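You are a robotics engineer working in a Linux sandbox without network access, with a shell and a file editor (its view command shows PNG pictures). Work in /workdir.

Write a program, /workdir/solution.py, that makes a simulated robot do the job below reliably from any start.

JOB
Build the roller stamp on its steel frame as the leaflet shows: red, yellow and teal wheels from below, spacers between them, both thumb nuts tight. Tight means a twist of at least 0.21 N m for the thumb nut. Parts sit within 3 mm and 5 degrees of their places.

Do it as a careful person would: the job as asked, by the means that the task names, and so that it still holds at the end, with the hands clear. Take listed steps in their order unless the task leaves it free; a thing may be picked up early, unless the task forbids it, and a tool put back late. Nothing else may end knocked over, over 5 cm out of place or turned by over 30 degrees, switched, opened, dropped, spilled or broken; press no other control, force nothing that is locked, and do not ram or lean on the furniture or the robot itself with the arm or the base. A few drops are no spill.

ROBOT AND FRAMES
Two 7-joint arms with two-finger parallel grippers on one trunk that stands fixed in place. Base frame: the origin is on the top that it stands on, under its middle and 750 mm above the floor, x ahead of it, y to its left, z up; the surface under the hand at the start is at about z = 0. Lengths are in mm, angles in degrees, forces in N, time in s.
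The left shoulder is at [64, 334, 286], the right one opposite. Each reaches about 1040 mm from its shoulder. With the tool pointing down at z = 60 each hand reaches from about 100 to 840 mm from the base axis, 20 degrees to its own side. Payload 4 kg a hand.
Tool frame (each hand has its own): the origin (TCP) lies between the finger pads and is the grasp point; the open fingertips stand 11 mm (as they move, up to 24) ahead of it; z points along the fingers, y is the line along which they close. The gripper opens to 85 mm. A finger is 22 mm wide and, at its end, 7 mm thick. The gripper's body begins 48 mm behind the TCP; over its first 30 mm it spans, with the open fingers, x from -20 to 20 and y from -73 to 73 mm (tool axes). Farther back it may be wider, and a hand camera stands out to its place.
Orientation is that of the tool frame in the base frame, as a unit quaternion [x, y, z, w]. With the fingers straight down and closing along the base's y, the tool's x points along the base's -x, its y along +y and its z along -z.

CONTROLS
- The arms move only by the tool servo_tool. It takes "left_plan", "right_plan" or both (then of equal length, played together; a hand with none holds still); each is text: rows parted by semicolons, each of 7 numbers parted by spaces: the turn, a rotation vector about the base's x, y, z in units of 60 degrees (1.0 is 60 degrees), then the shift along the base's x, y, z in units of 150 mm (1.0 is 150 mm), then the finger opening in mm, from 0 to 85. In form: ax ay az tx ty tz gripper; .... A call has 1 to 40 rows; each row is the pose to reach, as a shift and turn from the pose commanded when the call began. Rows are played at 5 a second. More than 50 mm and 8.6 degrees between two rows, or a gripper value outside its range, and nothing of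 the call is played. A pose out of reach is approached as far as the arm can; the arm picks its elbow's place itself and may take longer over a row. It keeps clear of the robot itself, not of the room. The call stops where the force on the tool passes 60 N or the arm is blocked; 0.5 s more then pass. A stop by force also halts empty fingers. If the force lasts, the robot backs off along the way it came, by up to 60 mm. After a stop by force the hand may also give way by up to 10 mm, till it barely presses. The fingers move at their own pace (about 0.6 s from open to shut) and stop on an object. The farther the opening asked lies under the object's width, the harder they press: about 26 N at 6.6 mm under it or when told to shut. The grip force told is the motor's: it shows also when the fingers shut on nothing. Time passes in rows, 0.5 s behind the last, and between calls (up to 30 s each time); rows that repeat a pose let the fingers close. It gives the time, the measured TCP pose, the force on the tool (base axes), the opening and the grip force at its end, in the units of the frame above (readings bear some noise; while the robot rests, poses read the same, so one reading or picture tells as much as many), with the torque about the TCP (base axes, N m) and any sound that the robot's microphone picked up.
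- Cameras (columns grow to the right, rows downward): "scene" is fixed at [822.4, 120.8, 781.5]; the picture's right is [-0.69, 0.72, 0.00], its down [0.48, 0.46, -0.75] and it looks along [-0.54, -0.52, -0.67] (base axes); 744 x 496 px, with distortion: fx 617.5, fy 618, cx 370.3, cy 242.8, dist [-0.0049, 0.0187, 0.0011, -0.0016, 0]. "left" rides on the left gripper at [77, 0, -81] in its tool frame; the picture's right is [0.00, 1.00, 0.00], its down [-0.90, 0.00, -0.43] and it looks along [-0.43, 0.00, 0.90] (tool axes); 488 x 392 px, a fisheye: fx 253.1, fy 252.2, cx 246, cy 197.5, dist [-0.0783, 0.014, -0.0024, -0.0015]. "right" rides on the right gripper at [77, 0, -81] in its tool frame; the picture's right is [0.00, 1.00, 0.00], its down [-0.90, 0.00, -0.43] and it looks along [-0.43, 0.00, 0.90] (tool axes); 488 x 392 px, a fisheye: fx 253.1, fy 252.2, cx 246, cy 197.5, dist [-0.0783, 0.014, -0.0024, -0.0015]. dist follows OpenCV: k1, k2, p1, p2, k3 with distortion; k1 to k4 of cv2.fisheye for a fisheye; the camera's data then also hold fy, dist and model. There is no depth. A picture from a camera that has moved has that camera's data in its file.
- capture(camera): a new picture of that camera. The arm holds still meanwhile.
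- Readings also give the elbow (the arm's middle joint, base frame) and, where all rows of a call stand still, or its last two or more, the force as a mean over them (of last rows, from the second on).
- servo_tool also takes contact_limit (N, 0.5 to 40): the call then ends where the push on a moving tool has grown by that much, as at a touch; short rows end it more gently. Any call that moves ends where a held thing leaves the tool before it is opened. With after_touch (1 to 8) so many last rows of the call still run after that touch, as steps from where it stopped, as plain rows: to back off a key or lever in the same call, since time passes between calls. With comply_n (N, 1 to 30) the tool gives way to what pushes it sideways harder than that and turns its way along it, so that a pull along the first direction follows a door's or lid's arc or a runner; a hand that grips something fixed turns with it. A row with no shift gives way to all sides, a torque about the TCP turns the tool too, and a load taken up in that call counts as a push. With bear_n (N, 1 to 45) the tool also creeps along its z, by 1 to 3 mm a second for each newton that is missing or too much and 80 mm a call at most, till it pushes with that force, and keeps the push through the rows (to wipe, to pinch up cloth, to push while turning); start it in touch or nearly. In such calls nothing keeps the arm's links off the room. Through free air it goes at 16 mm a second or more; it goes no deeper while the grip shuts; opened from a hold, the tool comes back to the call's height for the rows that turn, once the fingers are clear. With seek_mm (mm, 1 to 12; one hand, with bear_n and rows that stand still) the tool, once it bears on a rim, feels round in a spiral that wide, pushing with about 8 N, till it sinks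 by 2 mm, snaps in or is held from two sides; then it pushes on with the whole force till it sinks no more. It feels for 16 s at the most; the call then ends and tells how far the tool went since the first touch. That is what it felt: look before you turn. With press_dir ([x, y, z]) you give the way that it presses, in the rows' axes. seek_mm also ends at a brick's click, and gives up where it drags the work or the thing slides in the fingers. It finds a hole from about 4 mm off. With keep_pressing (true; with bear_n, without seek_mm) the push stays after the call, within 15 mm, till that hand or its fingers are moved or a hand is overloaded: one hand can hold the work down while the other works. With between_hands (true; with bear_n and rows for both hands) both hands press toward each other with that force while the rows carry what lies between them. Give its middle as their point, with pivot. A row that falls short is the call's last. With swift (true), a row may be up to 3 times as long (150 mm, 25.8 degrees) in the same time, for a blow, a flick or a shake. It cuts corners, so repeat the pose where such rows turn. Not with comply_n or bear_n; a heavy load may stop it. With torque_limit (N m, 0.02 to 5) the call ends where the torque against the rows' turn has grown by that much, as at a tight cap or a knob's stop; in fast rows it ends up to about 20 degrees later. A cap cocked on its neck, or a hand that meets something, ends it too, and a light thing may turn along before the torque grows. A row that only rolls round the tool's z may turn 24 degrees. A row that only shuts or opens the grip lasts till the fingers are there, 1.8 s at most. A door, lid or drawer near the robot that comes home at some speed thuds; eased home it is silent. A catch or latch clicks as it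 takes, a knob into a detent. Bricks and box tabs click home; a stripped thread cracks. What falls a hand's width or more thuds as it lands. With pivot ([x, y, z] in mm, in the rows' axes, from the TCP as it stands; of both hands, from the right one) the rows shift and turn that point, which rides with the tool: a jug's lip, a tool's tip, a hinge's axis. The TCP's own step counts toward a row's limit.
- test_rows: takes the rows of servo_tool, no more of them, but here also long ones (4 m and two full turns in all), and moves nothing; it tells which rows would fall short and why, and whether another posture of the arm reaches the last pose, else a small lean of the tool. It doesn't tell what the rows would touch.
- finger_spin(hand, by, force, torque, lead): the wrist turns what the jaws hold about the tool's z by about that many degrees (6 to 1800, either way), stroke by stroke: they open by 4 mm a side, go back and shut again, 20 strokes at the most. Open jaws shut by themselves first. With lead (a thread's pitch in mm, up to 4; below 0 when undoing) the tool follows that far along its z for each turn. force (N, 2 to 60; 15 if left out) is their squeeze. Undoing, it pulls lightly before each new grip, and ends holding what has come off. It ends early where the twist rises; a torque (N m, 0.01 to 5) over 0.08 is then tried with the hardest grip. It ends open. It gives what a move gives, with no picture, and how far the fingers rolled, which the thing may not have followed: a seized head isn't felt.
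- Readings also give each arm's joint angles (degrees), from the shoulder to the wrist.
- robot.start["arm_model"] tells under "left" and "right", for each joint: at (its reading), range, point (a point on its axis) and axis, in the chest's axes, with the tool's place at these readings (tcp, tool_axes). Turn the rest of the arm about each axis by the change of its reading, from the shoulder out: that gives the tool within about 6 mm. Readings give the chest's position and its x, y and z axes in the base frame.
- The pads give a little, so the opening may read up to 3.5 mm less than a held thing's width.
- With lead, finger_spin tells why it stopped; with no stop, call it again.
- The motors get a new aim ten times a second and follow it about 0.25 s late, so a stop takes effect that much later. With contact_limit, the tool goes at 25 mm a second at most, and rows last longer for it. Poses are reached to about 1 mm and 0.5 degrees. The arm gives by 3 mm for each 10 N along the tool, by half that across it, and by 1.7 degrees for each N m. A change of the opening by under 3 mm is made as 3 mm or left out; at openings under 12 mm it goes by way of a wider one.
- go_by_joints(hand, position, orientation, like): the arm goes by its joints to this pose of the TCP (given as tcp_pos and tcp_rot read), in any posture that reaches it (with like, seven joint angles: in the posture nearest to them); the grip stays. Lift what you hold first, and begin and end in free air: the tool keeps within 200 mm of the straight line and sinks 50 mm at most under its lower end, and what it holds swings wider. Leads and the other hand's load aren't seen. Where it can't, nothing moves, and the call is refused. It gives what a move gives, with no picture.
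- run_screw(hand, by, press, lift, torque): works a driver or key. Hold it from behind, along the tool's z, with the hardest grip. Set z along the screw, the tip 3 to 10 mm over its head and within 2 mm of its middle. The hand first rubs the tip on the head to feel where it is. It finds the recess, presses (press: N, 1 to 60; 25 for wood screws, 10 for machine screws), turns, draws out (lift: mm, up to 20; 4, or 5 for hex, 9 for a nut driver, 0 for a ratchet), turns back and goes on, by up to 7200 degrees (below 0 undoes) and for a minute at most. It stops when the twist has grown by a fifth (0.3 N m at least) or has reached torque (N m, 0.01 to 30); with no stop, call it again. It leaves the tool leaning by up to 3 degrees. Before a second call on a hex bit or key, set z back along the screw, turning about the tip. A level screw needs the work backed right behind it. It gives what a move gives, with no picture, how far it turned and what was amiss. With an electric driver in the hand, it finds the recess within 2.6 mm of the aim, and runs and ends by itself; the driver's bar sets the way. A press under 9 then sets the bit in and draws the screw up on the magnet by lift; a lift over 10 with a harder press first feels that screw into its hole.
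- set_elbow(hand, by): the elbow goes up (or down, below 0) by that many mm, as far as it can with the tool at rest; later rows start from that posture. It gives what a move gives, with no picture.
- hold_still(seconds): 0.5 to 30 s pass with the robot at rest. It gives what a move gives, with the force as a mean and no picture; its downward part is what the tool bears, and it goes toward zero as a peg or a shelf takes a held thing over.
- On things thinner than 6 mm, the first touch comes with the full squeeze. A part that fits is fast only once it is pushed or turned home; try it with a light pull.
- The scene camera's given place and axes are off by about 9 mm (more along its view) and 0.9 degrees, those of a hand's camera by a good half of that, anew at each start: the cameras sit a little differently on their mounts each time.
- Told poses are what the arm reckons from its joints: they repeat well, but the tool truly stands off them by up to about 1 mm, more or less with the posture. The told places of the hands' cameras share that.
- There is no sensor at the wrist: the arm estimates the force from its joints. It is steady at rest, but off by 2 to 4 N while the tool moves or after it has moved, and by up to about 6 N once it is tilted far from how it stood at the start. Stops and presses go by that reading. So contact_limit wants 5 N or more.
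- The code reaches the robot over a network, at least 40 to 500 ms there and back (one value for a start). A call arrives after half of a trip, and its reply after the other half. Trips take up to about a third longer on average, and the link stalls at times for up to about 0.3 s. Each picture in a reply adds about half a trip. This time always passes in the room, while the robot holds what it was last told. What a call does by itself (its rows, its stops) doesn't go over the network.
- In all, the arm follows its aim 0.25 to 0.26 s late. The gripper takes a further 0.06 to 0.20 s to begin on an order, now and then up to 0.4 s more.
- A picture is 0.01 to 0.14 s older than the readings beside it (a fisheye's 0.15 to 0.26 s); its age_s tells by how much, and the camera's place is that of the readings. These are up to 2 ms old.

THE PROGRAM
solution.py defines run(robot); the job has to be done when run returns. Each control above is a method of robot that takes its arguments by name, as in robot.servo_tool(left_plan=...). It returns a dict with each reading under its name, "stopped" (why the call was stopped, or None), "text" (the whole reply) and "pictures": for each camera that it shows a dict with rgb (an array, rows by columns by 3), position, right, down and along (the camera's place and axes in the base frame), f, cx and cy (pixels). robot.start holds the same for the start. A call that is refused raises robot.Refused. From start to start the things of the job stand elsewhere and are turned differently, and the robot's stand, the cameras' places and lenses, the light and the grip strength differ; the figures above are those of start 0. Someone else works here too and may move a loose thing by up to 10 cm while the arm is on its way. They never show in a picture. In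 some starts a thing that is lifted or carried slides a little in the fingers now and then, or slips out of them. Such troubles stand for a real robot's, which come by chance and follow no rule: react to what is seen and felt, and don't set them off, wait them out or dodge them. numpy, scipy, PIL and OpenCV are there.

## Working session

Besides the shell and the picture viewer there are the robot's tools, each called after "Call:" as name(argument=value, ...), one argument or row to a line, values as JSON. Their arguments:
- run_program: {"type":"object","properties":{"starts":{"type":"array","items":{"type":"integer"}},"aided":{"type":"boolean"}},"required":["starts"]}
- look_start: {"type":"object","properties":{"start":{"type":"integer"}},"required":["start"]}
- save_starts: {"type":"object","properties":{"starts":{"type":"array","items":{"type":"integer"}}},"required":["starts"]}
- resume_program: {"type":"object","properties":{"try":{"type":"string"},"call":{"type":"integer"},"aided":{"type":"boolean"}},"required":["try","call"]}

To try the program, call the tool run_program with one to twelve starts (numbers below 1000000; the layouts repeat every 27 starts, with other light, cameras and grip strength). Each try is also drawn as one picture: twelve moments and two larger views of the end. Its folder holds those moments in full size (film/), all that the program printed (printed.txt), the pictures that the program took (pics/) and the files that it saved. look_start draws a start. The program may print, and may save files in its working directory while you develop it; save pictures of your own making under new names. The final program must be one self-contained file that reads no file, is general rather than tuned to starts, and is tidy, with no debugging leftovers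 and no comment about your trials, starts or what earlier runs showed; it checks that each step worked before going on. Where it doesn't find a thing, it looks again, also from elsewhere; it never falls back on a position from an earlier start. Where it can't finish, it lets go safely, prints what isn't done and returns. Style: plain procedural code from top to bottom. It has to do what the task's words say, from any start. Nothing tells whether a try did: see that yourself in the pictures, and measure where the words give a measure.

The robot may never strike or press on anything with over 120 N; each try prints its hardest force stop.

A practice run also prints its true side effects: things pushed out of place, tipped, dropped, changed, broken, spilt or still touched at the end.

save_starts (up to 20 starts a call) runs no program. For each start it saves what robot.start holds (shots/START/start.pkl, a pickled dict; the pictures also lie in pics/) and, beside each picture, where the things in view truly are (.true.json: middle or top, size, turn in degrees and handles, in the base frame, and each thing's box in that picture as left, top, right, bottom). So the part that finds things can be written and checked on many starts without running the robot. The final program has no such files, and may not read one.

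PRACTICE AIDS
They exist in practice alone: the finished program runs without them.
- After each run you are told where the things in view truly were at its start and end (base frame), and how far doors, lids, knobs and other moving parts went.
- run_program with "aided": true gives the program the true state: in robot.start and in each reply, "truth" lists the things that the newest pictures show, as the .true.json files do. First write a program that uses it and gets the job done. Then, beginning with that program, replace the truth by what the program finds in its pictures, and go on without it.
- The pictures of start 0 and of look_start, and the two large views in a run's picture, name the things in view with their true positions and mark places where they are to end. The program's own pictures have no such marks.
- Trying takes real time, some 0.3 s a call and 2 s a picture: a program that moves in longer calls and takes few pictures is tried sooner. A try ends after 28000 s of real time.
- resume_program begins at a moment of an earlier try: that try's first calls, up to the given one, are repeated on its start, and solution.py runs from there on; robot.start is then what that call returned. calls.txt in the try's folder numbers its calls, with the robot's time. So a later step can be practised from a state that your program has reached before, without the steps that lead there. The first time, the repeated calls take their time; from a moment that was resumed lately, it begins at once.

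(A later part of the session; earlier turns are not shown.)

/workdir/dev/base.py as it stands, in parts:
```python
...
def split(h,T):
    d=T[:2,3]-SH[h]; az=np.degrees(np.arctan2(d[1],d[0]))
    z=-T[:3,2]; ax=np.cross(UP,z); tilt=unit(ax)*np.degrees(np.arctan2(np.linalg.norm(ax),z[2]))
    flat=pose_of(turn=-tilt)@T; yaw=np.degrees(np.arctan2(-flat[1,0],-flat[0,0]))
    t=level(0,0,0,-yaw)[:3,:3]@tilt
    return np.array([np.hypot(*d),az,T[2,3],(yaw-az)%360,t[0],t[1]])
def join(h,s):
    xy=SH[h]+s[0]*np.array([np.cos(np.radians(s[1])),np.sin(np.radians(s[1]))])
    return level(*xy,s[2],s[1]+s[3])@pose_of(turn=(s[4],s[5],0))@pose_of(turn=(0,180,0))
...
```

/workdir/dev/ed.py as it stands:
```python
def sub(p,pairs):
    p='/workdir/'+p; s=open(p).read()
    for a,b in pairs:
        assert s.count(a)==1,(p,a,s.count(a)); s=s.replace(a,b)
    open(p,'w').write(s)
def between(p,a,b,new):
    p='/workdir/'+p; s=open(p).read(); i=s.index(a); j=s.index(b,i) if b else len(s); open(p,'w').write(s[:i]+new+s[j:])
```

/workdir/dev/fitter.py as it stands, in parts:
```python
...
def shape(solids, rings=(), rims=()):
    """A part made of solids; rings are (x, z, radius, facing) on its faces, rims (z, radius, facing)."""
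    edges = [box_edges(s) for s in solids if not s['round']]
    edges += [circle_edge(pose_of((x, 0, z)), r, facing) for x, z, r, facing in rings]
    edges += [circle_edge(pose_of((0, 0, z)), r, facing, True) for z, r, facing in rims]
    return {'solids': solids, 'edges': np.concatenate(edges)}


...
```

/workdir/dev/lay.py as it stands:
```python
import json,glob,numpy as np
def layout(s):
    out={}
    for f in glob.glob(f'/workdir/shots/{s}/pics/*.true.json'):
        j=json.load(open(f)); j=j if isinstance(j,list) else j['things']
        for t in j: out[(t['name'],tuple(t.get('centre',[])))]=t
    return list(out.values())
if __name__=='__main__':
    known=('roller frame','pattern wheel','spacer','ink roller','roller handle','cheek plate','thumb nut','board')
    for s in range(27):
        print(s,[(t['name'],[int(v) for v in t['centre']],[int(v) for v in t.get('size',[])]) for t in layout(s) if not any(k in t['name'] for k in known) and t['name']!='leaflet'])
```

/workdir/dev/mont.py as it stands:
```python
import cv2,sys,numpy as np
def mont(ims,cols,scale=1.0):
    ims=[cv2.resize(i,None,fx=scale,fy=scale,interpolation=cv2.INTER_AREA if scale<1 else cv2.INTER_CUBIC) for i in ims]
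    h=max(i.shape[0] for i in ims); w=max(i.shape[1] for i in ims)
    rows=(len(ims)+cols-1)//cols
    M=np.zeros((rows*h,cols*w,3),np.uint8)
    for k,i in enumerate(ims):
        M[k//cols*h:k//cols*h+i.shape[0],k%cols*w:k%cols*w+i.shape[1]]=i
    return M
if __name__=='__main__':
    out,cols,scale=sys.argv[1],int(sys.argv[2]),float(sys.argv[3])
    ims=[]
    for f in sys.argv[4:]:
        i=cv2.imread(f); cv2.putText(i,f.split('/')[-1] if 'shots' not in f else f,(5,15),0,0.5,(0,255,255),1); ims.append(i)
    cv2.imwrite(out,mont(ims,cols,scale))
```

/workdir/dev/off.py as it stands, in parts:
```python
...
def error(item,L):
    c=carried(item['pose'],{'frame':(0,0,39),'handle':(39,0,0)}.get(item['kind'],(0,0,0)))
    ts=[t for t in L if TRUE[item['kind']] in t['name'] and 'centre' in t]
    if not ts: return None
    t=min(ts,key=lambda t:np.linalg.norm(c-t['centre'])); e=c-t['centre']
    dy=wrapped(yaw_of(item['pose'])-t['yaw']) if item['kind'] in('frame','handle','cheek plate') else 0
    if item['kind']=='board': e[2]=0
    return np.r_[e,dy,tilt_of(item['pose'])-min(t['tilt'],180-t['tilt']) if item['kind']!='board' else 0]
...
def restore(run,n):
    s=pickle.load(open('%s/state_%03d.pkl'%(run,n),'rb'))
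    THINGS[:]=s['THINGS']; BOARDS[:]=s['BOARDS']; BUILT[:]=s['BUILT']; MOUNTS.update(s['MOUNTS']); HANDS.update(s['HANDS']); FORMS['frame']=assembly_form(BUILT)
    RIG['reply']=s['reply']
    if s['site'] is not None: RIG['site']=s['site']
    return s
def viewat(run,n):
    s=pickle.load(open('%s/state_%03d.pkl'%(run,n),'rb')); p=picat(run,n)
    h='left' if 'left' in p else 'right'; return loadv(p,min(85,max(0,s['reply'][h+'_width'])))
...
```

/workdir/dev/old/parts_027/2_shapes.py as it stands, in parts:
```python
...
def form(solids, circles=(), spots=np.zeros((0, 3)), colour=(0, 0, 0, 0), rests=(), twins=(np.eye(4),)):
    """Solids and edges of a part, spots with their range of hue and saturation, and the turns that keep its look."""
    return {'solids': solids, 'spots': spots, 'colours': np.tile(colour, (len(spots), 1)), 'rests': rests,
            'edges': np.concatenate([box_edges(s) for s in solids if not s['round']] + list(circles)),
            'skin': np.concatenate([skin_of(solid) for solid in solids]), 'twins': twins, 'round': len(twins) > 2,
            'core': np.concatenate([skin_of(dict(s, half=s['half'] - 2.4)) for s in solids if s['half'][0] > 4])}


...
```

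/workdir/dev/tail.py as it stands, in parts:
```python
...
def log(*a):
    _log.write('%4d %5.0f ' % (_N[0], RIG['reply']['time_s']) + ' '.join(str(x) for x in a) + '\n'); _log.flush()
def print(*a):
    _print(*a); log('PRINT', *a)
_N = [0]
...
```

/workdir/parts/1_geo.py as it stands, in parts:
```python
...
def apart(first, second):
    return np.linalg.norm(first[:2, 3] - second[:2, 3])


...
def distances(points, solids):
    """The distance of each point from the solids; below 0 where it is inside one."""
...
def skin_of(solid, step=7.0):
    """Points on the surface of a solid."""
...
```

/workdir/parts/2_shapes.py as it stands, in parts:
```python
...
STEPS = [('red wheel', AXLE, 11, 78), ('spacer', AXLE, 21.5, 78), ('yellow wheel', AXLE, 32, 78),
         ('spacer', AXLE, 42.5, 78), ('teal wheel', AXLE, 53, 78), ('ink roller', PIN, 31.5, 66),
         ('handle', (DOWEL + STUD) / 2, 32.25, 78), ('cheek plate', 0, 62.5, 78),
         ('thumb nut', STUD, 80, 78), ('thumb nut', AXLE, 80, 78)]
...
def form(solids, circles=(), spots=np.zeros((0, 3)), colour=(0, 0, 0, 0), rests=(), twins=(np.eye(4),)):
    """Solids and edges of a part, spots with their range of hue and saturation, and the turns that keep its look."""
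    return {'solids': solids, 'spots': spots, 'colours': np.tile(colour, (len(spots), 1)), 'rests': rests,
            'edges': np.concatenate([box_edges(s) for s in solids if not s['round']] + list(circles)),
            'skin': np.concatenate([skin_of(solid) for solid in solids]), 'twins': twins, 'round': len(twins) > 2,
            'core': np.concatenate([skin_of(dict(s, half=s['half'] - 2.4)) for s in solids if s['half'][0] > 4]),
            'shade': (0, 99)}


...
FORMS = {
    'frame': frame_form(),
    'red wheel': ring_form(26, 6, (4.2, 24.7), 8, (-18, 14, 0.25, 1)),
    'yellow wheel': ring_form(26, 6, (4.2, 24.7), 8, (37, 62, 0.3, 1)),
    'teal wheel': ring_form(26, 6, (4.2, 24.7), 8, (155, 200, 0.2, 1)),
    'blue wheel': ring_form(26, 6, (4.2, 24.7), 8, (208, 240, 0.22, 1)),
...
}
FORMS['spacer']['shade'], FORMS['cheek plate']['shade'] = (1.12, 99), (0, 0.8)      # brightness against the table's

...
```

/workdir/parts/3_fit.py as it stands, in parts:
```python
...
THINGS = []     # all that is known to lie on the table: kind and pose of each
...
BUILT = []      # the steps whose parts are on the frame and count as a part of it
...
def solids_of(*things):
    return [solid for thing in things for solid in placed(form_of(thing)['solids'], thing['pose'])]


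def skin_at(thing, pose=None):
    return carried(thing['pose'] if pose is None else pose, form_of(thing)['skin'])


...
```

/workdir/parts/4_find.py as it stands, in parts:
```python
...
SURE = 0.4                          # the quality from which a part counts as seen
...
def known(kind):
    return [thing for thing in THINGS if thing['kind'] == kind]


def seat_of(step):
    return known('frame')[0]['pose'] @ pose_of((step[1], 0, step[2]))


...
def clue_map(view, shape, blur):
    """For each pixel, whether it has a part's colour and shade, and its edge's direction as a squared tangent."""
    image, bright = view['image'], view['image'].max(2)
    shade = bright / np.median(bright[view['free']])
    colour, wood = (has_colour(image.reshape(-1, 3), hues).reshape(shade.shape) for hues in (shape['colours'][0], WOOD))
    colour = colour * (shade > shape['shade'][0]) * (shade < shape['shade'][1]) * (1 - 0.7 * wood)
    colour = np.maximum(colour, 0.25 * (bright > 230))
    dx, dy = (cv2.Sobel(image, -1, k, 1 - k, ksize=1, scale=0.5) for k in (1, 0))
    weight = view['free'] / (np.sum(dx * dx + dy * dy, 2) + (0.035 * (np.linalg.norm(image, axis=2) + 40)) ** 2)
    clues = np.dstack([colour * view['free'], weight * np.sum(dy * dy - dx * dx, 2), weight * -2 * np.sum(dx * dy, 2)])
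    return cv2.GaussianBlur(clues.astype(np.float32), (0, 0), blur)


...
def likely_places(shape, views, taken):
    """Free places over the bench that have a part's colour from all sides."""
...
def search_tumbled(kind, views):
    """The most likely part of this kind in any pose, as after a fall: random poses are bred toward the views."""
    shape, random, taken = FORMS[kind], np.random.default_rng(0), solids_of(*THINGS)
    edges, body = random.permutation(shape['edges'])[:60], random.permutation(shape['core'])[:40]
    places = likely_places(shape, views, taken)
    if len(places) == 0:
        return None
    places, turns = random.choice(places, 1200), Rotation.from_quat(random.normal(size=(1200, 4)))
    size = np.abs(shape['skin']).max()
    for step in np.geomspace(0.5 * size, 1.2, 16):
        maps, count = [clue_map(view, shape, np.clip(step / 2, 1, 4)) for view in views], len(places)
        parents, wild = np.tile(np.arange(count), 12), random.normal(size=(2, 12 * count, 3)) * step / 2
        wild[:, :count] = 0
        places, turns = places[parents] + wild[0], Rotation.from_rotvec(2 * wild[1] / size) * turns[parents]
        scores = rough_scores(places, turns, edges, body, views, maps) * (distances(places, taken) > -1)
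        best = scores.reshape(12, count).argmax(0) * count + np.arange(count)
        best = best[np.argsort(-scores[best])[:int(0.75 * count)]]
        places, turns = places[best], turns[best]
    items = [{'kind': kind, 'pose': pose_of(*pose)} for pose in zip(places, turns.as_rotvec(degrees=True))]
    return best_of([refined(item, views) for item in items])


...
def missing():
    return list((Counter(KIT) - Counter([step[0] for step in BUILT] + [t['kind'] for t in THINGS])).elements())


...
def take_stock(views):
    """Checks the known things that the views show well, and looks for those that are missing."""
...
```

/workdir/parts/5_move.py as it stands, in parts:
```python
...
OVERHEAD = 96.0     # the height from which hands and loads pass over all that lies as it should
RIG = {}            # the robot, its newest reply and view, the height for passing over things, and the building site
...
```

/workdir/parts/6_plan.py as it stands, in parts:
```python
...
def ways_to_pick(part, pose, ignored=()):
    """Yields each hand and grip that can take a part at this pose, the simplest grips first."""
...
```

```bash
cd /workdir && sed -i "s/    _print(\*a); log('PRINT', \*a)/    log('PRINT', *a); 'Trying again' in a[0] or _print(str(a[0])[:90])/" dev/tail.py && dev/ev 029_start{54,55,56,57,58,59,60,61,62,63,64,65} | python3 -c "
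import sys,re
for l in sys.stdin:
    l=re.sub(r'\d+:!slip\((\w+)\)',r'(\1)',l); l=re.sub(r'; \(',r'(',l)
    it=l.strip().split('; '); out=[]; seen={}
    for x in it:
        k=re.sub(r'^\d+:','',x); k=re.sub(r'[\d.]+','',k) if 'tumbled' in k else k
        seen[k]=seen.get(k,0)+1
        if 'DROP' in x or seen[k]<=2: out.append(x)
    print('; '.join(out))
"
```

```text
54 | 22:frameL cost3.2; 38:put frameL; 39:DROP1(frameL); 67:put frameL; 94:DROP2(redR); 160:DROP0(spacerR); 223:DROP0(yellowR)(spacerR); 308:DROP1(spacerR); 364:DROP0(tealR); 423:DROP3(rollerR); 437:rollerR cost4.8; 451:put rollerR; 454:slid rollerR -1.8/-0.0/-0°; 507:DROP0(handleL); 520:tumbled tilt 71.5 q 0.00; 520:handleR cost7.2; 525:!the handle is not to be seen where it was(handleR); 533:tumbled tilt 80.4 q 0.00; 556:SURVEY []; 575:put handleL; 637:DROP3(plateR); 652:!no hand can take the cheek plate(plateR); 660:!no hand can take the cheek plate(plateR); 748:!Giving up, as it keeps going wrong. Not done: put on the cheek plate, (plateR); real 1077 cpu 176
55 | 42:put frameL; 43:DROP2(frameL); 71:DROP0(redR); 133:DROP2(spacerR); 155:!the spacer is not to be seen where it was(spacerR); 212:DROP1(yellowR); 273:DROP1(spacerR); 337:DROP2(tealR); 403:DROP0(rollerR); 463:DROP1(handleR); 519:DROP1(plateR); 534:!no hand can take the cheek plate(plateR); 542:!no hand can take the cheek plate(plateR); 630:!Giving up, as it keeps going wrong. Not done: put on the cheek plate, (plateR); real 874 cpu 108
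56 | 43:put frameL; 45:slid frameL 3.3/3.9/2°; 47:DROP3(frameL); 70:replan redR; 88:DROP1(redR); 149:DROP0(spacerR); 209:DROP3(yellowR); 221:tumbled tilt 25.3 q 0.76; 238:put yellowR; 297:DROP1(spacerR); 355:DROP1(tealR); 411:DROP3(rollerR); 425:rollerR cost5.3; 442:put rollerR; 479:handleL cost4.9; 499:put handleL; 500:DROP1(handleL); 514:handleL cost5.0; 530:put handleL; 582:DROP1(plateR); 648:DROP1(nutR); 702:DROP0(nutR); 714:nutL cost9.2; 731:put nutL; 739:nutL cost4.5; 754:put nutL; 757:slid nutL 1.0/-0.0/0°; real 999 cpu 149
57 | 40:DROP0(frameL); 64:SURVEY []; 80:put frameL(redR); 161:DROP1(spacerR); 221:DROP0(yellowR); 269:!the spacer is not to be seen where it was(spacerR); 290:DROP0(spacerR); 352:DROP3(tealR); 416:DROP3(rollerR); 430:tumbled tilt 81.8 q 0.00; 453:tumbled tilt 70.2 q 0.00; 453:SURVEY ['ink roller']; 476:SURVEY ['ink roller']; 500:!Giving up, as there is no ink roller to be seen. Not done: put on the (rollerR); real 834 cpu 141
58 | 22:frameR cost4.2; 38:DROP0(frameR); 64:SURVEY []; 64:frameR cost4.0; 83:put frameR; 107:DROP2(redR); 119:redR cost2.8; 136:put redR; 193:DROP0(spacerR); 252:DROP0(yellowR); 314:DROP1(spacerR); 325:tumbled tilt 59.6 q 0.35; 348:tumbled tilt 79.5 q 0.00; 348:SURVEY []; 356:ERR spacer [-190.1  517.5  -17.5]; 356:replan spacerR; 356:spacerL cost4.1; 363:ERR spacer [-230.8  537.7  -17.5]; 363:replan spacerL; 363:spacerL cost4.2; 368:!the spacer is not to be seen where it was(spacerL); 376:ERR spacer [-158.5  565.1  -17.5]; 376:spacerL cost4.1; 381:ERR spacer [-230.6  538.7  -17.5]; 381:replan spacerL; 381:spacerL cost4.5; 386:ERR spacer [-187.1  520.2  -17.5]; 391:ERR spacer [-184.8  519.2  -17.5]; 394:!the spacer is not to be seen where it was(spacerL); 403:ERR spacer [-230.7  539.   -17.5]; 403:spacerL cost4.5; 417:ERR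 spacer [-158.3  565.   -17.5]; 422:ERR spacer [-231.1  537.7  -17.5]; 422:spacerL cost4.6; 427:ERR spacer [-193.9  519.1  -17.5]; 432:ERR spacer [-230.4  537.9  -17.5]; 432:spacerL cost4.6; 437:ERR spacer [-193.7  519.2  -17.5]; 442:ERR spacer [-187.8  522.1  -17.5]; 447:ERR spacer [-230.3  539.   -17.5]; 452:ERR spacer [-193.7  519.1  -17.5]; 457:ERR spacer [-187.8  522.   -17.5]; 462:ERR spacer [-230.1  539.   -17.5]; 467:ERR spacer [-193.9  519.2  -17.5]; 480:ERR spacer [-159.7  565.7  -17.5]; 494:ERR spacer [-183.7  512.3  -17.5]; 494:spacerR cost2.7; 502:ERR spacer [-188.9  518.8  -17.5]; 502:replan spacerR; 511:ERR spacer [-230.3  538.8  -17.5]; 516:ERR spacer [-193.5  519.2  -17.5]; 521:ERR spacer [-230.8  538.4  -17.5]; 526:ERR spacer [-193.8  519.2  -17.5]; 531:ERR spacer [-230.9  538.5  -17.5]; 536:ERR spacer [-193.7  519.2  -17.5]; 541:ERR spacer [-230.8  538.4  -17.5]; 541:!Giving up, as it keeps going wrong. Not done: put on the spacer, put o(spacerL); real 723 cpu 101
59 | 42:put handleL; 43:DROP1(handleL); 75:DROP0(frameL); 102:SURVEY []; 122:put frameL; 144:DROP1(redR); 203:DROP0(spacerR); 260:DROP2(yellowR); 273:tumbled tilt 32.6 q 0.82; 288:put yellowR; 344:DROP0(spacerR); 402:DROP1(tealR); 415:tealR cost4.3; 463:DROP2(rollerR); 526:DROP1(handleR); 537:handleR cost5.0; 549:put handleR; 551:GRIPERR [0.8 0.9 3.7]; 557:handleL cost4.8; 575:put handleL; 596:replan handleR; 644:DROP0(plateR); 713:DROP3(nutR); 725:!no hand can take the thumb nut(nutR); 733:!no hand can take the thumb nut(nutR); 821:!Giving up, as it keeps going wrong. Not done: put on the thumb nut, pu(nutR); real 1174 cpu 197
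60 | 40:put handleL; 41:DROP1(handleL); 54:handleR cost4.8; 71:put handleR; 100:put frameL; 101:DROP1(frameL); 125:SURVEY []; 144:put frameL; 172:DROP3(redR); 185:redR cost2.6; 200:put redR; 259:DROP3(spacerR); 321:NOTHREAD spacerR; 353:DROP1(yellowR); 366:tumbled tilt 88.9 q 0.73; 366:yellowR cost5.1; 371:!the yellow wheel is not to be seen where it was(yellowR); 379:yellowR cost5.3; 384:!the yellow wheel is not to be seen where it was(yellowR); 392:yellowR cost5.3; 405:yellowR cost5.4; 419:yellowR cost4.5; 437:put yellowR; 440:slid yellowR -0.5/0.0/-0°; 446:yellowR cost4.5; 460:put yellowR; 526:DROP3(spacerR); 584:DROP0(tealR); 644:DROP3(rollerR); 658:rollerR cost4.8; 673:put rollerR; 675:slid rollerR -1.9/-0.0/0°; 675:GRIPERR [ 1.  -0.2 -2.9]; 726:DROP1(handleR); 737:handleR cost4.3; 748:put handleR; 811:DROP3(plateR); 826:plateR cost6.0; 840:put plateR; 897:DROP2(nutR); 911:!no hand can take the thumb nut(nutR); 919:!no hand can take the thumb nut(nutR); 1007:!Giving up, as it keeps going wrong. Not done: put on the thumb nut, pu(nutR); real 1382 cpu 280
61 | 39:put handleR; 40:DROP2(handleR); 52:frameR cost4.0; 67:DROP0(frameR); 94:SURVEY []; 94:frameL cost3.9; 108:put frameL; 110:slid frameL 0.6/2.9/2°(redR); 160:DROP1(redR); 217:DROP0(spacerR); 273:DROP0(yellowR); 336:DROP0(spacerR); 398:DROP3(tealR); 413:tumbled tilt 67.8 q 0.61; 413:tealR cost4.5; 431:put tealR; 434:GRIPERR [ 0.9  4.1 -0.3]; 459:slid tealR -1.3/6.0/3°; 490:DROP2(rollerR); 501:rollerR cost5.8; 518:put rollerR; 571:DROP0(handleR); 596:GRIPERR [-0.6 -0.7  4.3]; 598:GRIPERR [-0.9  0.   4.4]; 609:!the right arm fell short of its aim(handleR); 638:DROP1(plateR); 650:!no hand can take the cheek plate(plateR); 658:!no hand can take the cheek plate(plateR); 746:!Giving up, as it keeps going wrong. Not done: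 put on the cheek plate, (plateR); real 1060 cpu 172
62 | 38:DROP0(frameL); 62:SURVEY []; 81:put frameL; 109:DROP2(redR); 174:DROP0(spacerR); 229:DROP0(yellowR); 288:DROP2(spacerR); 300:tumbled tilt 57.7 q 0.00; 323:tumbled tilt 90.0 q 0.69; 323:SURVEY []; 323:spacerR cost7.0; 333:!the spacer is not to be seen where it was(spacerR); 343:spacerR cost7.3; 360:put spacerR; 368:spacerR cost4.9; 373:!the spacer is not to be seen where it was(spacerR); 381:spacerR cost4.8; 387:ERR spacer [ 4.1 -0.4  1. ]; 392:ERR spacer [ 3.  -0.8  1. ]; 399:put spacerR; 401:LOST spacerR; 407:spacerR cost4.8; 484:DROP2(tealR); 547:DROP1(rollerR); 572:put rollerR; 608:handleL cost5.2; 623:DROP0(handleL); 634:handleL cost5.3; 651:put handleL; 659:handleL cost4.8; 673:put handleL; 733:DROP1(plateR); 799:DROP3(nutR); 811:nutL cost10.2; 830:put nutL; 838:!the thumb nut did not stay where it was put(nutL); 849:nutL cost4.6; 865:put nutL; 925:DROP1(nutR); 937:!no hand can take the thumb nut(nutR); 945:ERR thumb [-2.3 -0.1 -3.7]; 945:!no hand can take the thumb nut(nutR); 953:ERR thumb [-2.5 -0.2 -3.9]; 961:ERR thumb [-2.4 -0.1 -4.2]; 969:ERR thumb [-2.4 -0.2 -3.8]; 977:ERR thumb [-2.6 -0.3 -3.6]; 985:ERR thumb [-2.5 -0.4 -3.9]; 993:ERR thumb [-2.6 -0.2 -3.8]; 1001:ERR thumb [-2.5 -0.2 -4.2]; 1009:ERR thumb [-2.5 -0.3 -3.6]; 1017:ERR thumb [-2.4 -0.4 -3.7]; 1025:ERR thumb [-2.3 -0.2 -3.7]; 1033:ERR thumb [-2.3 -0.2 -4. ]; 1033:!Giving up, as it keeps going wrong. Not done: put on the thumb nut, ti(nutR); real 1333 cpu 266
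63 | 22:frameL cost3.5; 42:put frameL; 43:DROP1(frameL); 70:put frameL(frameL); 95:!the red wheel is not to be seen where it was(redR); 123:DROP3(redR); 138:tumbled tilt 85.8 q 0.72; 138:redR cost5.4; 150:put redR; 153:GRIPERR [ 3.1  0.7 -0.5]; 209:DROP0(spacerR); 275:DROP0(yellowR); 334:DROP0(spacerR); 395:DROP3(tealR); 426:!the left arm fell short of its aim(tealL); 426:put tealL; 427:!the left arm fell short of its aim(tealL); 427:put tealL; 432:!the robot refused a move (row 1 steps farther than a row can; nothing (tealL); 438:!Giving up, as it keeps going wrong. Not done: put on the teal wheel, p(tealL); 439:!The hands could not be taken away: the left arm fell short of its aim(tealL); real 635 cpu 97
64 | 41:put frameL; 44:DROP3(frameL); 73:DROP3(redR); 138:DROP0(spacerR); 194:DROP0(yellowR); 254:DROP2(spacerR); 274:!the spacer is not to be seen where it was(spacerR); 283:!no hand can take the spacer(spacerR); 291:spacerL cost4.5; 341:DROP1(tealR); 400:DROP0(rollerR); 462:DROP3(handleL); 475:handleR cost5.6; 485:replan handleR; 536:DROP2(plateL); 551:plateR cost6.8; 565:put plateR; 621:DROP2(nutR); 653:put nutL; 711:DROP0(nutR); real 949 cpu 117
65 | 41:put handleL; 42:DROP2(handleL); 72:DROP0(frameL); 96:SURVEY []; 115:put frameL; 144:DROP3(redR); 169:put redR; 229:DROP2(spacerR); 251:!the spacer is not to be seen where it was(spacerR); 306:DROP0(yellowR); 366:DROP1(spacerR); 450:DROP3(tealR); 513:DROP2(rollerR); 524:!no hand can take the ink roller(rollerR); 532:!no hand can take the ink roller(rollerR); 620:!Giving up, as it keeps going wrong. Not done: put on the ink roller, p(rollerR); real 863 cpu 137
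```

```bash
cd /workdir && cat dev/see.py dev/crop.py | head -50; python3 dev/see.py 330 4 "029_start54:652:cheek plate" "029_start55:534:cheek plate" "029_start59:725:thumb nut" "029_start60:911:thumb nut" "029_start61:650:cheek plate" "029_start62:937:thumb nut" "029_start65:524:ink roller" "029_start58:368:spacer"
```

```text
exec(open('/workdir/dev/off.py').read())
# see.py size cols run:n:kind[,kind][:raw] ...   (state as of the following dump, so the fit's result shows)
ims=[]
for a in sys.argv[3:]:
    run,n,kinds,*o=a.split(':'); run='runs/'+run; n=int(n)
    ns=sorted(int(p.split('_')[-1][:-4]) for p in glob.glob(run+'/state_*.pkl'))
    restore(run,[k for k in ns if k>n][0] if 'next' in o else n); v=viewat(run,n)
    its=[t for k in kinds.split(',') for t in THINGS if k and k in t['kind']]
    if len(its)>1 and 'all' not in o: its=[min(its,key=lambda t:apart(t['pose'],camera_of(v)))]
    ims.append(draw(v,its,4,600) if its and 'full' not in o else draw(v,its,2))
sheet(ims,int(sys.argv[2]),int(sys.argv[1]))
exec(open('/workdir/dev/off.py').read())
# dev/crop.py size cols RUN:n:kind|x,y,z[:radius] ... raw crops around a thing
size,cols=int(sys.argv[1]),int(sys.argv[2]); ims=[]
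for a in sys.argv[3:]:
    p=a.split(':'); run='runs/'+p[0]; n=int(p[1]); s=restore(run,n); v=viewat(run,n)
    if ',' in p[2]: c=np.array(p[2].split(','),float)
    else:
        ts=[t for t in s['reply'].get('truth',[]) if p[2] in t['name']]; tool=tool_of(v['hand'])
        c=np.array(min(ts,key=lambda t:np.linalg.norm(np.array(t['centre'])-tool[:3,3]))['centre'])
    r=float(p[3]) if len(p)>3 else 25
    px=pixels_of(v,c[None])[0]; R=r*253/np.linalg.norm(c-camera_of(v)[:3,3])
    f=size/(2*R); M=np.array([[f,0,size/2-f*px[0]],[0,f,size/2-f*px[1]]])
    ims.append(cv2.warpAffine(v['rgb'][:,:,::-1].copy(),M,(size,size),flags=cv2.INTER_CUBIC))
sheet(ims,cols,size)
```

View /workdir/dev/m1.png

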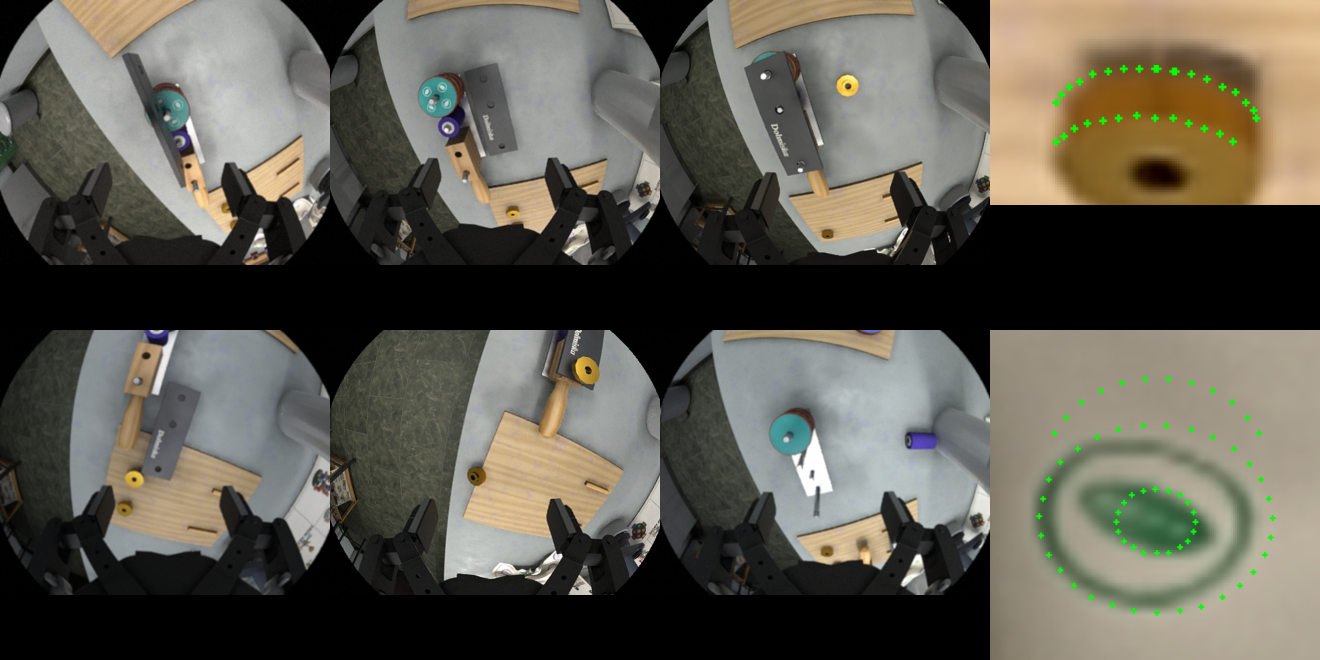

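```bash
cd /workdir && dev/lg 029_start63 395 430 260; cat > dev/t17.py <<'EOF'
exec(open('/workdir/dev/off.py').read())
# dev/t17.py RUN:n:kind  (n = dump after the failing look): what the planner can do
for a in sys.argv[1:]:
    run,n,kind=a.split(':'); run='runs/'+run; n=int(n)
    ns=sorted(int(p.split('_')[-1][:-4]) for p in glob.glob(run+'/state_*.pkl'))
    s=restore(run,[k for k in ns if k>n][0]); RIG['overhead']=max([OVERHEAD] + [skin_at(thing)[:, 2].max() + 9 for thing in THINGS])
    step=STEPS[len(BUILT)]; part=min(known(kind),key=lambda p:apart(p['pose'],seat_of(step)))
    t=time.time(); picks=list(ways_to_pick(part,part['pose']))
    print(a,part['pose'][:3,3],'z',part['pose'][:3,2],part['flat'],'q %.2f'%part['quality'],error(part,s['reply']['truth']),'picks',len(picks),sorted((round(p['cost'],1),p['hand'][0],p['grip']['width']) for p in picks)[:4],'%.1fs'%(time.time()-t))
    if 'plan_for' in globals():
        t=time.time(); m=plan_for(part,seat_of(step)); print('   ',m and {k:(np.round(v[:3,3]) if isinstance(v,np.ndarray) and v.shape==(4,4) else v) for k,v in m.items() if k not in('grip','part')},'%.1fs'%(time.time()-t))
EOF
python3 dev/t17.py "029_start54:652:cheek plate" "029_start55:534:cheek plate" "029_start59:725:thumb nut" "029_start60:911:thumb nut" "029_start61:650:cheek plate" "029_start62:937:thumb nut" "029_start65:524:ink roller"; grep '"thumb nut\|thumb nut' runs/029_start62/log.txt | tail -3 | cut -c1-200
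```

```text
 395 631 DROP teal wheel 3 [317. -347. 102.]
 397 633 PRINT Trying again: a part slipped out of the fingers
 399 635 AROUND [317. -348. 117.]
 408 655 missing []
 408 655 TAKE teal wheel left cost 2.33 grip 0.80 w 52 pick [-84. 471. 29. -39. 25. 265.] place [-69. 669. 76. -6. 50. 197.] at [318. -403. 53.]
 415 668 follow True 1 teal wheel [28.5 -217.3 6. ] yaw 45.0 q 0.58 m 0.54 n 151 ERR [0.5 -0.3 -0. ]
 418 672 follow True 1 teal wheel [28.2 -217.4 6. ] yaw 45.0 q 0.69 m 0.64 n 151 ERR [0.2 -0.4 0. ]
 425 680 took True 50.8 [-0.6 1. -0.7]
 426 680 . left {} [44.9, -228.4, 120.2] F [0.0, 0.7, -0.6] w 50.8 left hand out of reach, approached as far as the arm can: row 1 (row 1: the arm would meet the other arm; short by 16.0 mm and 3.0 degrees)
 426 681 PRINT Trying again: the left arm fell short of its aim
 426 681 PUT left [198. -256. 6.] 60
 427 681 . left {} [44.9, -228.4, 120.3] F [-0.6, 0.7, -0.3] w 50.8 left hand out of reach, approached as far as the arm can: row 1 (row 1: the arm would meet the other arm; short by 38.0 mm and 3.0 degrees)
 427 684 PRINT Trying again: the left arm fell short of its aim
 427 684 PUT left [198. -256. 6.] 75
 428 684 . left {} [44.9, -228.4, 120.3] F [-0.7, 0.7, -0.3] w 50.8 left hand out of reach, approached as far as the arm can: row 1 (row 1: the arm would meet the other arm; short by 38.0 mm and 6.0 degrees)
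 428 687 PRINT Trying again: the left arm fell short of its aim
 428 687 PUT left [198. -256. 6.] 45
 429 687 . left {} [44.9, -228.4, 120.3] F [-0.6, 0.8, -0.3] w 50.8 left hand out of reach, approached as far as the arm can: row 1 (row 1: the arm would meet the other arm; short by 38.0 mm and 1.0 degrees)
 429 689 PRINT Trying again: the left arm fell short of its aim
 429 689 PUT left [198. -256. 6.] 30
 430 689 . left {} [44.9, -228.4, 120.3] F [-0.7, 0.8, -0.3] w 50.8 left hand out of reach, approached as far as the arm can: row 1 (row 1: the arm would meet the other arm; short by 38.0 mm and 5.0 degrees)
 430 692 PRINT Trying again: the left arm fell short of its aim
 430 692 PUT left [198. -280. 6.] 75
029_start54:652:cheek plate [ 322.93 -397.97   83.7 ] z [-0.99  0.15  0.02] False q 0.53 [  -0.07    1.03    0.7  -179.86   -1.18] picks 0 [] 0.0s
029_start55:534:cheek plate [ 271.75 -342.99    3.  ] z [-0. -0.  1.] True q 0.77 [-0.25  0.01  0.    0.42  0.  ] picks 0 [] 0.0s
029_start59:725:thumb nut [ 248.3  -353.87    7.  ] z [ 0.  0. -1.] True q 0.92 [ 0.3  -0.87  0.    0.    0.  ] picks 9 [(np.float64(0.7), 'l', 29), (np.float64(1.5), 'l', 29), (np.float64(1.6), 'l', 29), (np.float64(1.7), 'l', 29)] 0.5s
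029_start60:911:thumb nut [ 303.54 -263.76    8.29] z [-0.21  0.17  0.96] False q 0.97 [ 0.54  0.24 -0.71  0.   -1.39] picks 0 [] 0.3s
029_start61:650:cheek plate [ 269.99 -220.77    9.69] z [-0.01 -0.1   1.  ] False q 0.78 [-0.01 -0.77 -0.31 -0.35  0.5 ] picks 0 [] 0.0s
029_start62:937:thumb nut [ 396.72 -102.27    9.2 ] z [ 0.52 -0.05  0.85] False q 0.79 [-2.28 -0.27 -3.8   0.    0.32] picks 0 [] 0.3s
029_start65:524:ink roller [ 137.1  -328.82   13.85] z [ 0.98 -0.21  0.  ] True q 0.82 [ 0.1   1.18  0.85  0.   -0.  ] picks 1 [(np.float64(3.7), 'l', 28)] 0.1s
1033  1858   follow True 3 thumb nut [ 396.7 -102.2    9. ] yaw 5.1 tilt 32.0 q 0.79 m 0.69 n 215 LEANS ERR [-2.3 -0.2 -4. ] dyaw 0.0 tilt 32/149
1033  1858 PRINT Trying again: no hand can take the thumb nut
1033  1858 PRINT Giving up, as it keeps going wrong. Not done: put on the thumb nut, tighten the thumb nuts
```

```bash
cd /workdir && for x in 55:155 57:269 62:333 62:373 64:274 65:251 60:371 60:384 54:525 63:95; do r=${x%:*}; n=${x#*:}; echo -n "$r "; grep -m1 "^ *$n .*follow False" runs/029_start$r/log.txt | cut -c1-170; done; python3 dev/see.py 260 5 029_start55:155:spacer:full 029_start57:269:spacer:full 029_start62:333:spacer:full 029_start62:373:spacer:full 029_start64:274:spacer:full 029_start65:251:spacer:full "029_start60:371:yellow:full" "029_start60:384:yellow:full" 029_start54:525:handle:full 029_start63:95:red:full
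```

```text
55  155   313   follow False 1 spacer [ 269.6 -398.4    4.5] yaw 180.0 tilt 0.0 q 0.85 m 0.83 n 63  ERR [-0.4  0.6 -0.5] dyaw 0.0 tilt 0/0
57  269   432   follow False 1 spacer [ 315.  -629.4   12.5] yaw 150.0 tilt 0.0 q 0.81 m 0.79 n 62  ERR [ 54.  -79.4  -0.5] dyaw 0.0 tilt 0/0
62  333   589   follow False 1 spacer [ 257.9 -398.7   11. ] yaw 74.8 tilt 90.0 q 0.49 m 0.70 n 28 LEANS ERR [-0.1 -0.7 -0. ] dyaw 0.0 tilt 90/90
62  373   669   follow False 1 spacer [ 246.1 -567.8   20. ] yaw -89.7 tilt 90.0 q 0.55 m 0.64 n 128  ERR [ 0.1 -0.8  1. ] dyaw 0.0 tilt 90/90
64  274   542   follow False 1 spacer [ 269.  -423.2    4.5] yaw 180.0 tilt 0.0 q 0.85 m 0.83 n 59  ERR [ 1.   0.8 -0.5] dyaw 0.0 tilt 0/0
65  251   440   follow False 1 spacer [ 278.4 -399.     4.5] yaw -180.0 tilt 0.0 q 0.81 m 0.80 n 51  ERR [ 0.4  1.  -0.5] dyaw 0.0 tilt 0/180
60  371   670   follow False 1 yellow wheel [ 317.2 -467.9   32.9] yaw -131.1 tilt 88.9 q 0.73 m 0.61 n 401 LEANS ERR [ 0.2  0.1 -1.1] dyaw 0.0 tilt 89/90
60  384   701   follow False 1 yellow wheel [ 317.3 -467.7   33.5] yaw -151.8 tilt 88.6 q 0.73 m 0.61 n 517 LEANS ERR [ 0.3  0.3 -0.5] dyaw 0.0 tilt 89/90
54  525   983   follow False 1 handle [ 320.3 -497.5   15. ] yaw -171.9 tilt 86.1 q 0.41 m 0.40 n 97 LEANS ERR [  25.7 -269.   -10.9] dyaw -74.9 tilt 86/14
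63   95   180   follow False 1 red wheel [ 256.  -575.4   14. ] yaw 15.0 tilt 0.0 q 0.71 m 0.64 n 169  ERR [-36.   43.6  -0. ] dyaw 0.0 tilt 0/0
```

View /workdir/dev/m1.png

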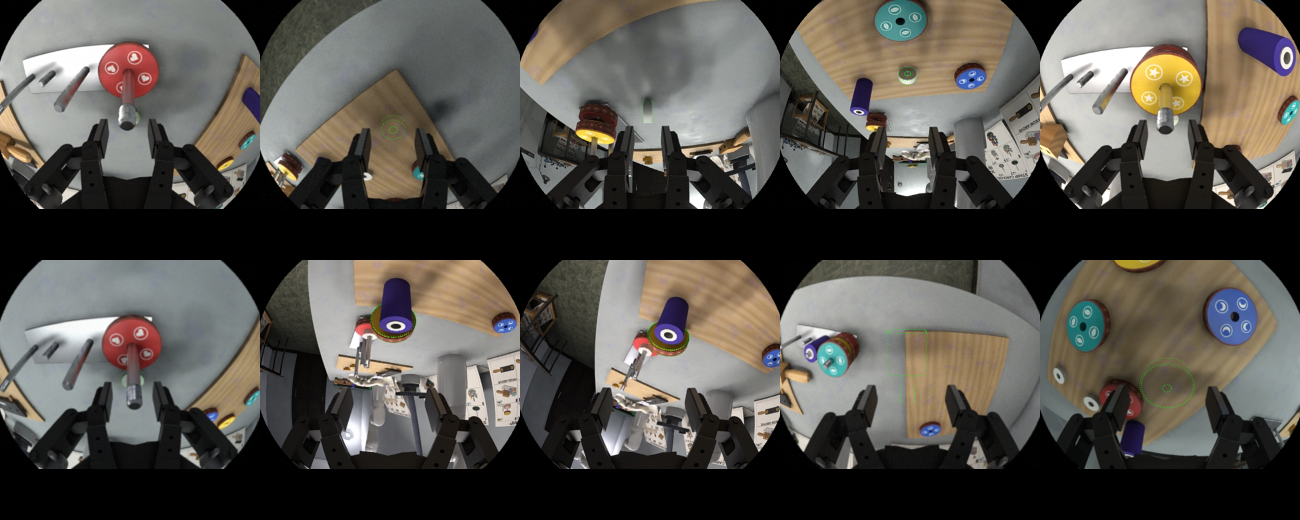

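```bash
cd /workdir && grep -n "capture" runs/029_start58/calls.txt | awk '$1>314 && $1<330' | head -5; dev/lg 029_start58 314 350 200; python3 dev/crop.py 260 3 029_start58:321:339,-476,11:45 029_start58:323:339,-476,11:45 029_start58:325:339,-476,11:45
```

```text
321:321 618.8 s capture
323:323 623.8 s capture
325:325 628.9 s capture
 314 608 DROP spacer 1 [336. -494. 100.]
 315 608 . right {} [337.2, -494.0, 121.4] F [0.9, 1.2, -1.3] w 27.5 heard: thud
 316 610 PRINT Trying again: a part slipped out of the fingers
 317 612 AROUND [337. -494. 121.]
 325 628 tumbled spacer [429. -394.3 15.5] yaw 56.1 tilt 59.6 q 0.35 m 0.33 n 157 LEANS ERR [102. 28.7 -6.5] tilt 60/0
 325 628 missing ['spacer']
 348 689 tumbled spacer [308.4 -360.9 -0.8] yaw 21.0 tilt 79.5 q 0.00 m 0.32 n 124 LEANS ERR [-18.6 62.1 -22.8] tilt 80/0
 348 689 slow search_tumbled 10
 348 689 SURVEY missing [] [0.67, 0.66] [[4.5, -3.5, -9.5, 0.1, -0.0, -0.5], [4.5, 2.3, -0.3, 0.1, 0.1, 0.3]]
 348 689 spacer [127.7 57.7 7.7] yaw 4.7 tilt 20.2 q 0.42 m 0.37 n 218 LEANS
 348 689 slow survey 18
 348 689 TAKE spacer right cost 1.09 grip 0.40 w 24 pick [84. 455. 46. -8. 44. 205.] place [68. 422. 45. -19. 31. 294.] at [270. 32. 4.]
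 350 714 . go_by_joints right {'position': [250.0, -730.0, 260.0], 'orientation': [0.766044443118978, -0.6427876096865394, -4.690669376351366e-17, -3.9359389436709925e-17], 'like': [np.float64(-64.592
```

View /workdir/dev/m1.png

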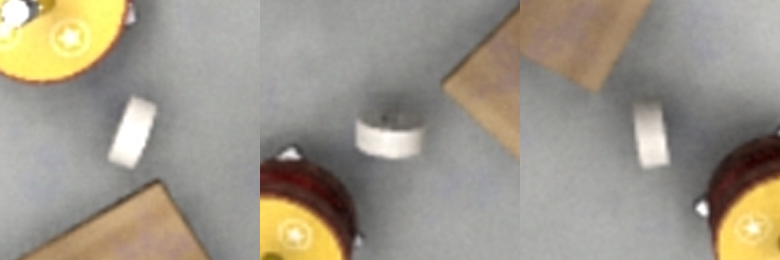

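```bash
cd /workdir && nproc && cat > dev/t18.py <<'EOF'
import os; os.environ['OMP_NUM_THREADS']=os.environ['OPENBLAS_NUM_THREADS']='1'
exec(open('/workdir/dev/off.py').read())
# dev/t18.py mode kinds RUNGLOB...: search for each dropped part in the look-around after the drop (mode: tumbled | stock)
import re; from multiprocessing import Pool
cv2.setNumThreads(1)
mode,kinds=sys.argv[1:3]; cases=[]
for g in sys.argv[3:]:
  for run in sorted(glob.glob('runs/'+g)):
    L=open(run+'/log.txt').read().split('\n'); kind=None; slip=False
    for l in L:
        m=re.match(r'.*TAKE (.*) (left|right) cost',l)
        if m: kind=m.group(1)
        if 'slipped out' in l: slip=True
        if '  missing' in l and 'SURVEY' not in l and slip:
            slip=False
            if kinds=='all' or any(k in kind for k in kinds.split(',')): cases.append((run,int(l.split()[0]),kind))
def one(c):
    run,n,kind=c
    caps=[int(l.split()[0]) for l in open(run+'/calls.txt') if l.split()[-1]=='capture']; ns=[c for c in caps if c<=n][-3:]
    s=restore(run,ns[-1]); views=[viewat(run,c) for c in ns]; t=time.time()
    if kind not in missing(): return c,None,None,0
    if mode=='tumbled': it=search_tumbled(kind,views)
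    else:
        old=list(THINGS); take_stock(views); it=next((t for t in known(kind) if not any(t is o for o in old)),None)
    return c,it,it and error(it,s['reply']['truth']),time.time()-t
with Pool(int(os.cpu_count())) as p: R=p.map(one,cases,1)
ok=0; qs=[]
for (run,n,kind),it,e,t in R:
    good=e is not None and np.linalg.norm(e[:3])<3 and abs(e[4])<8 and it['quality']>=SURE and (abs(e[3])<5 or kind=='cheek plate'); ok+=good
    if good: qs.append(it['quality'])
    else: print(run[5:],n,kind,it and 'q %.2f at %s'%(it['quality'],it['pose'][:3,3].round()),e.round() if e is not None else None)
print(ok,'of',len(R),'time %.1f'%np.mean([r[3] for r in R]),'q',np.percentile(qs,[0,5,25,50]))
EOF
time python3 dev/t18.py tumbled all '029_*'
```

```text
2
029_start54 50 frame q 0.11 at [ 190. -333.    0.] [ -2.  -0. -78.   0.   0.]
029_start54 520 handle q 0.00 at [325.  -0. -14.] [  59.  251.  -74. -144.   65.]
029_start55 56 frame None None
029_start55 474 handle q 0.00 at [ 275. -122.  -14.] [  37.   58.  -10. -166.   85.]
029_start56 60 frame None None
029_start56 514 handle q 0.00 at [ 312. -127.  -16.] [  90.  -16.  -77. -177.   -0.]
029_start57 64 frame q 0.07 at [ 247. -439.    2.] [  25. -115.  -74.   72.   16.]
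029_start57 364 teal wheel q 0.00 at [ 327. -485.   14.] [-0.  1. -0.  0.  5.]
029_start57 430 ink roller q 0.00 at [ 328. -317.  -12.] [-114.  219.  725.    0.  -25.]
029_start58 64 frame q 0.00 at [ 177. -340.  -34.] [  43.    8.  -88. -173.   67.]
029_start59 56 handle q 0.00 at [ 371. -127.   23.] [ 77.  13. -14. 152.  67.]
029_start59 102 frame q 0.12 at [ 177. -341.    0.] [ -2.   1. -78. 179.   0.]
029_start59 537 handle q 0.00 at [ 372. -114.    6.] [  60.  100.  -46. -174.   -9.]
029_start60 54 handle q 0.00 at [ 343. -108.    2.] [110. 148. -47.  32. -23.]
029_start60 125 frame q 0.14 at [ 224. -358.    0.] [   0.    1.  -78. -180.    0.]
029_start61 52 handle q 0.00 at [299. -87.   0.] [  34. -106.    8. -127.   66.]
029_start61 94 frame q 0.10 at [ 176. -356.    0.] [  -1.   -0.  -78. -180.    0.]
029_start61 583 handle q 0.00 at [308. -97.  -2.] [  25. -107.    3.  -71.   70.]
029_start62 62 frame q 0.13 at [ 194. -351.    0.] [  -2.    0.  -78. -180.    0.]
029_start62 300 spacer q 0.00 at [ 432. -276.   -6.] [107. 120. -28.   0.  59.]
029_start62 634 handle q 0.00 at [ 376. -131.  -14.] [260.  50.  -5. -73.  -1.]
029_start63 56 frame q 0.00 at [ 230. -484.   -7.] [ -30. -162.  -70.   62.   52.]
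029_start63 86 frame None None
029_start63 408 teal wheel q 0.00 at [ 116. -268.   78.] [ 88. -51.  72.   0.  24.]
029_start64 57 frame None None
029_start64 475 handle q 0.00 at [ 350. -194.    6.] [ 38.  96. -30.  92.  65.]
029_start65 55 handle q 0.00 at [ 373. -120.    2.] [  94.  -42.   -1. -153.   80.]
029_start65 96 frame q 0.09 at [ 188. -302.    0.] [   2.    7.  -78. -180.    0.]
84 of 112 time 5.0 q [0.54 0.63 0.74 0.83]
real	4m49.093s
user	8m40.092s
sys	0m22.800s
```

```bash
cd /workdir && cat > dev/t19.py <<'EOF'
import re
src=open('/workdir/dev/t18.py').read(); exec(src[:src.index('def one')])
def one(c):
    run,n,kind=c
    caps=[int(l.split()[0]) for l in open(run+'/calls.txt') if l.split()[-1]=='capture']; ns=[c for c in caps if c<=n][-3:]
    s=restore(run,ns[-1]); views=[viewat(run,c) for c in ns]
    P=likely_places(FORMS[kind],views,solids_of(*THINGS)); size=np.abs(FORMS[kind]['skin']).max()
    ts=[np.array(t['centre']) for t in s['reply']['truth'] if TRUE[kind] in t['name'] and 'centre' in t]
    ts=[t for t in ts if distances(t[None],solids_of(*THINGS))[0]>2]
    return len(P),max([np.mean(np.linalg.norm(P-t,axis=1)<size+3) for t in ts],default=-1) if len(P) else 0
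with Pool(2) as p: R=p.map(one,cases,1)
for k in sorted({c[2] for c in cases}): print(k,' '.join('%d/%.2f'%r for c,r in zip(cases,R) if c[2]==k))
EOF
python3 dev/t19.py x spacer,plate,nut '029_*'
cat > /tmp/e3.py <<'EOF'
exec(open('/workdir/dev/ed.py').read())
sub('parts/4_find.py',[("""    shade = bright / np.median(bright[view['free']])
""","""    shade = bright / (cv2.medianBlur(np.uint8(bright), min(255, 4 * int(shape['size']) + 1)) + 1.0)
"""),("""    size = np.abs(shape['skin']).max()
    for step in np.geomspace(0.5 * size, 1.2, 16):""","""    for step in np.geomspace(shape['size'] / 2, 1.2, 16):"""),("2 * wild[1] / size)","2 * wild[1] / shape['size'])")])
sub('parts/2_shapes.py',[("""    return {'solids': solids, 'spots': spots, 'colours'""","""    skin = np.concatenate([skin_of(solid) for solid in solids])
    return {'solids': solids, 'spots': spots, 'colours'"""),
("""            'skin': np.concatenate([skin_of(solid) for solid in solids]), 'twins': twins, 'round': len(twins) > 2,
""","""            'skin': skin, 'size': np.abs(skin).max(), 'twins': twins, 'round': len(twins) > 2, 'shade': (0, 99),
"""),("""if s['half'][0] > 4]),
            'shade': (0, 99)}""","""if s['half'][0] > 4])}"""),("# brightness against the table's","# against the brightness around")])
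EOF
python3 /tmp/e3.py; python3 dev/t19.py x spacer,plate '029_*'
```

```text
cheek plate 4194/0.18 7027/0.33 11524/0.26 9634/0.21 8096/0.25 9336/0.32 13099/0.17 6752/0.33
spacer 12799/0.00 9228/0.01 6159/0.00 6358/0.01 15615/0.00 12450/0.00 13183/0.00 16905/0.00 16284/0.00 11888/0.00 12315/0.00 12809/0.00 7540/0.01 1558/0.02 2356/0.01 14837/0.00 10475/0.00 13491/0.00 3167/0.00 12015/0.00 6546/0.01 13951/0.00 1900/0.02 6024/0.01 17643/0.00
thumb nut 590/0.25 346/0.44 121/0.79 182/0.34 130/0.72 220/0.54 192/0.23 195/0.67
cheek plate 3688/0.29 4021/0.76 3745/0.80 4797/0.44 3824/0.62 3997/0.82 4441/0.50 3078/0.73
spacer 120/0.46 90/0.73 113/0.38 441/0.10 213/0.23 152/0.43 91/0.71 176/0.35 109/0.58 146/0.43 60/0.43 446/0.15 644/0.10 243/0.18 154/0.36 141/0.44 74/0.74 118/0.45 256/0.08 166/0.34 228/0.29 157/0.39 211/0.16 315/0.12 282/0.16
```

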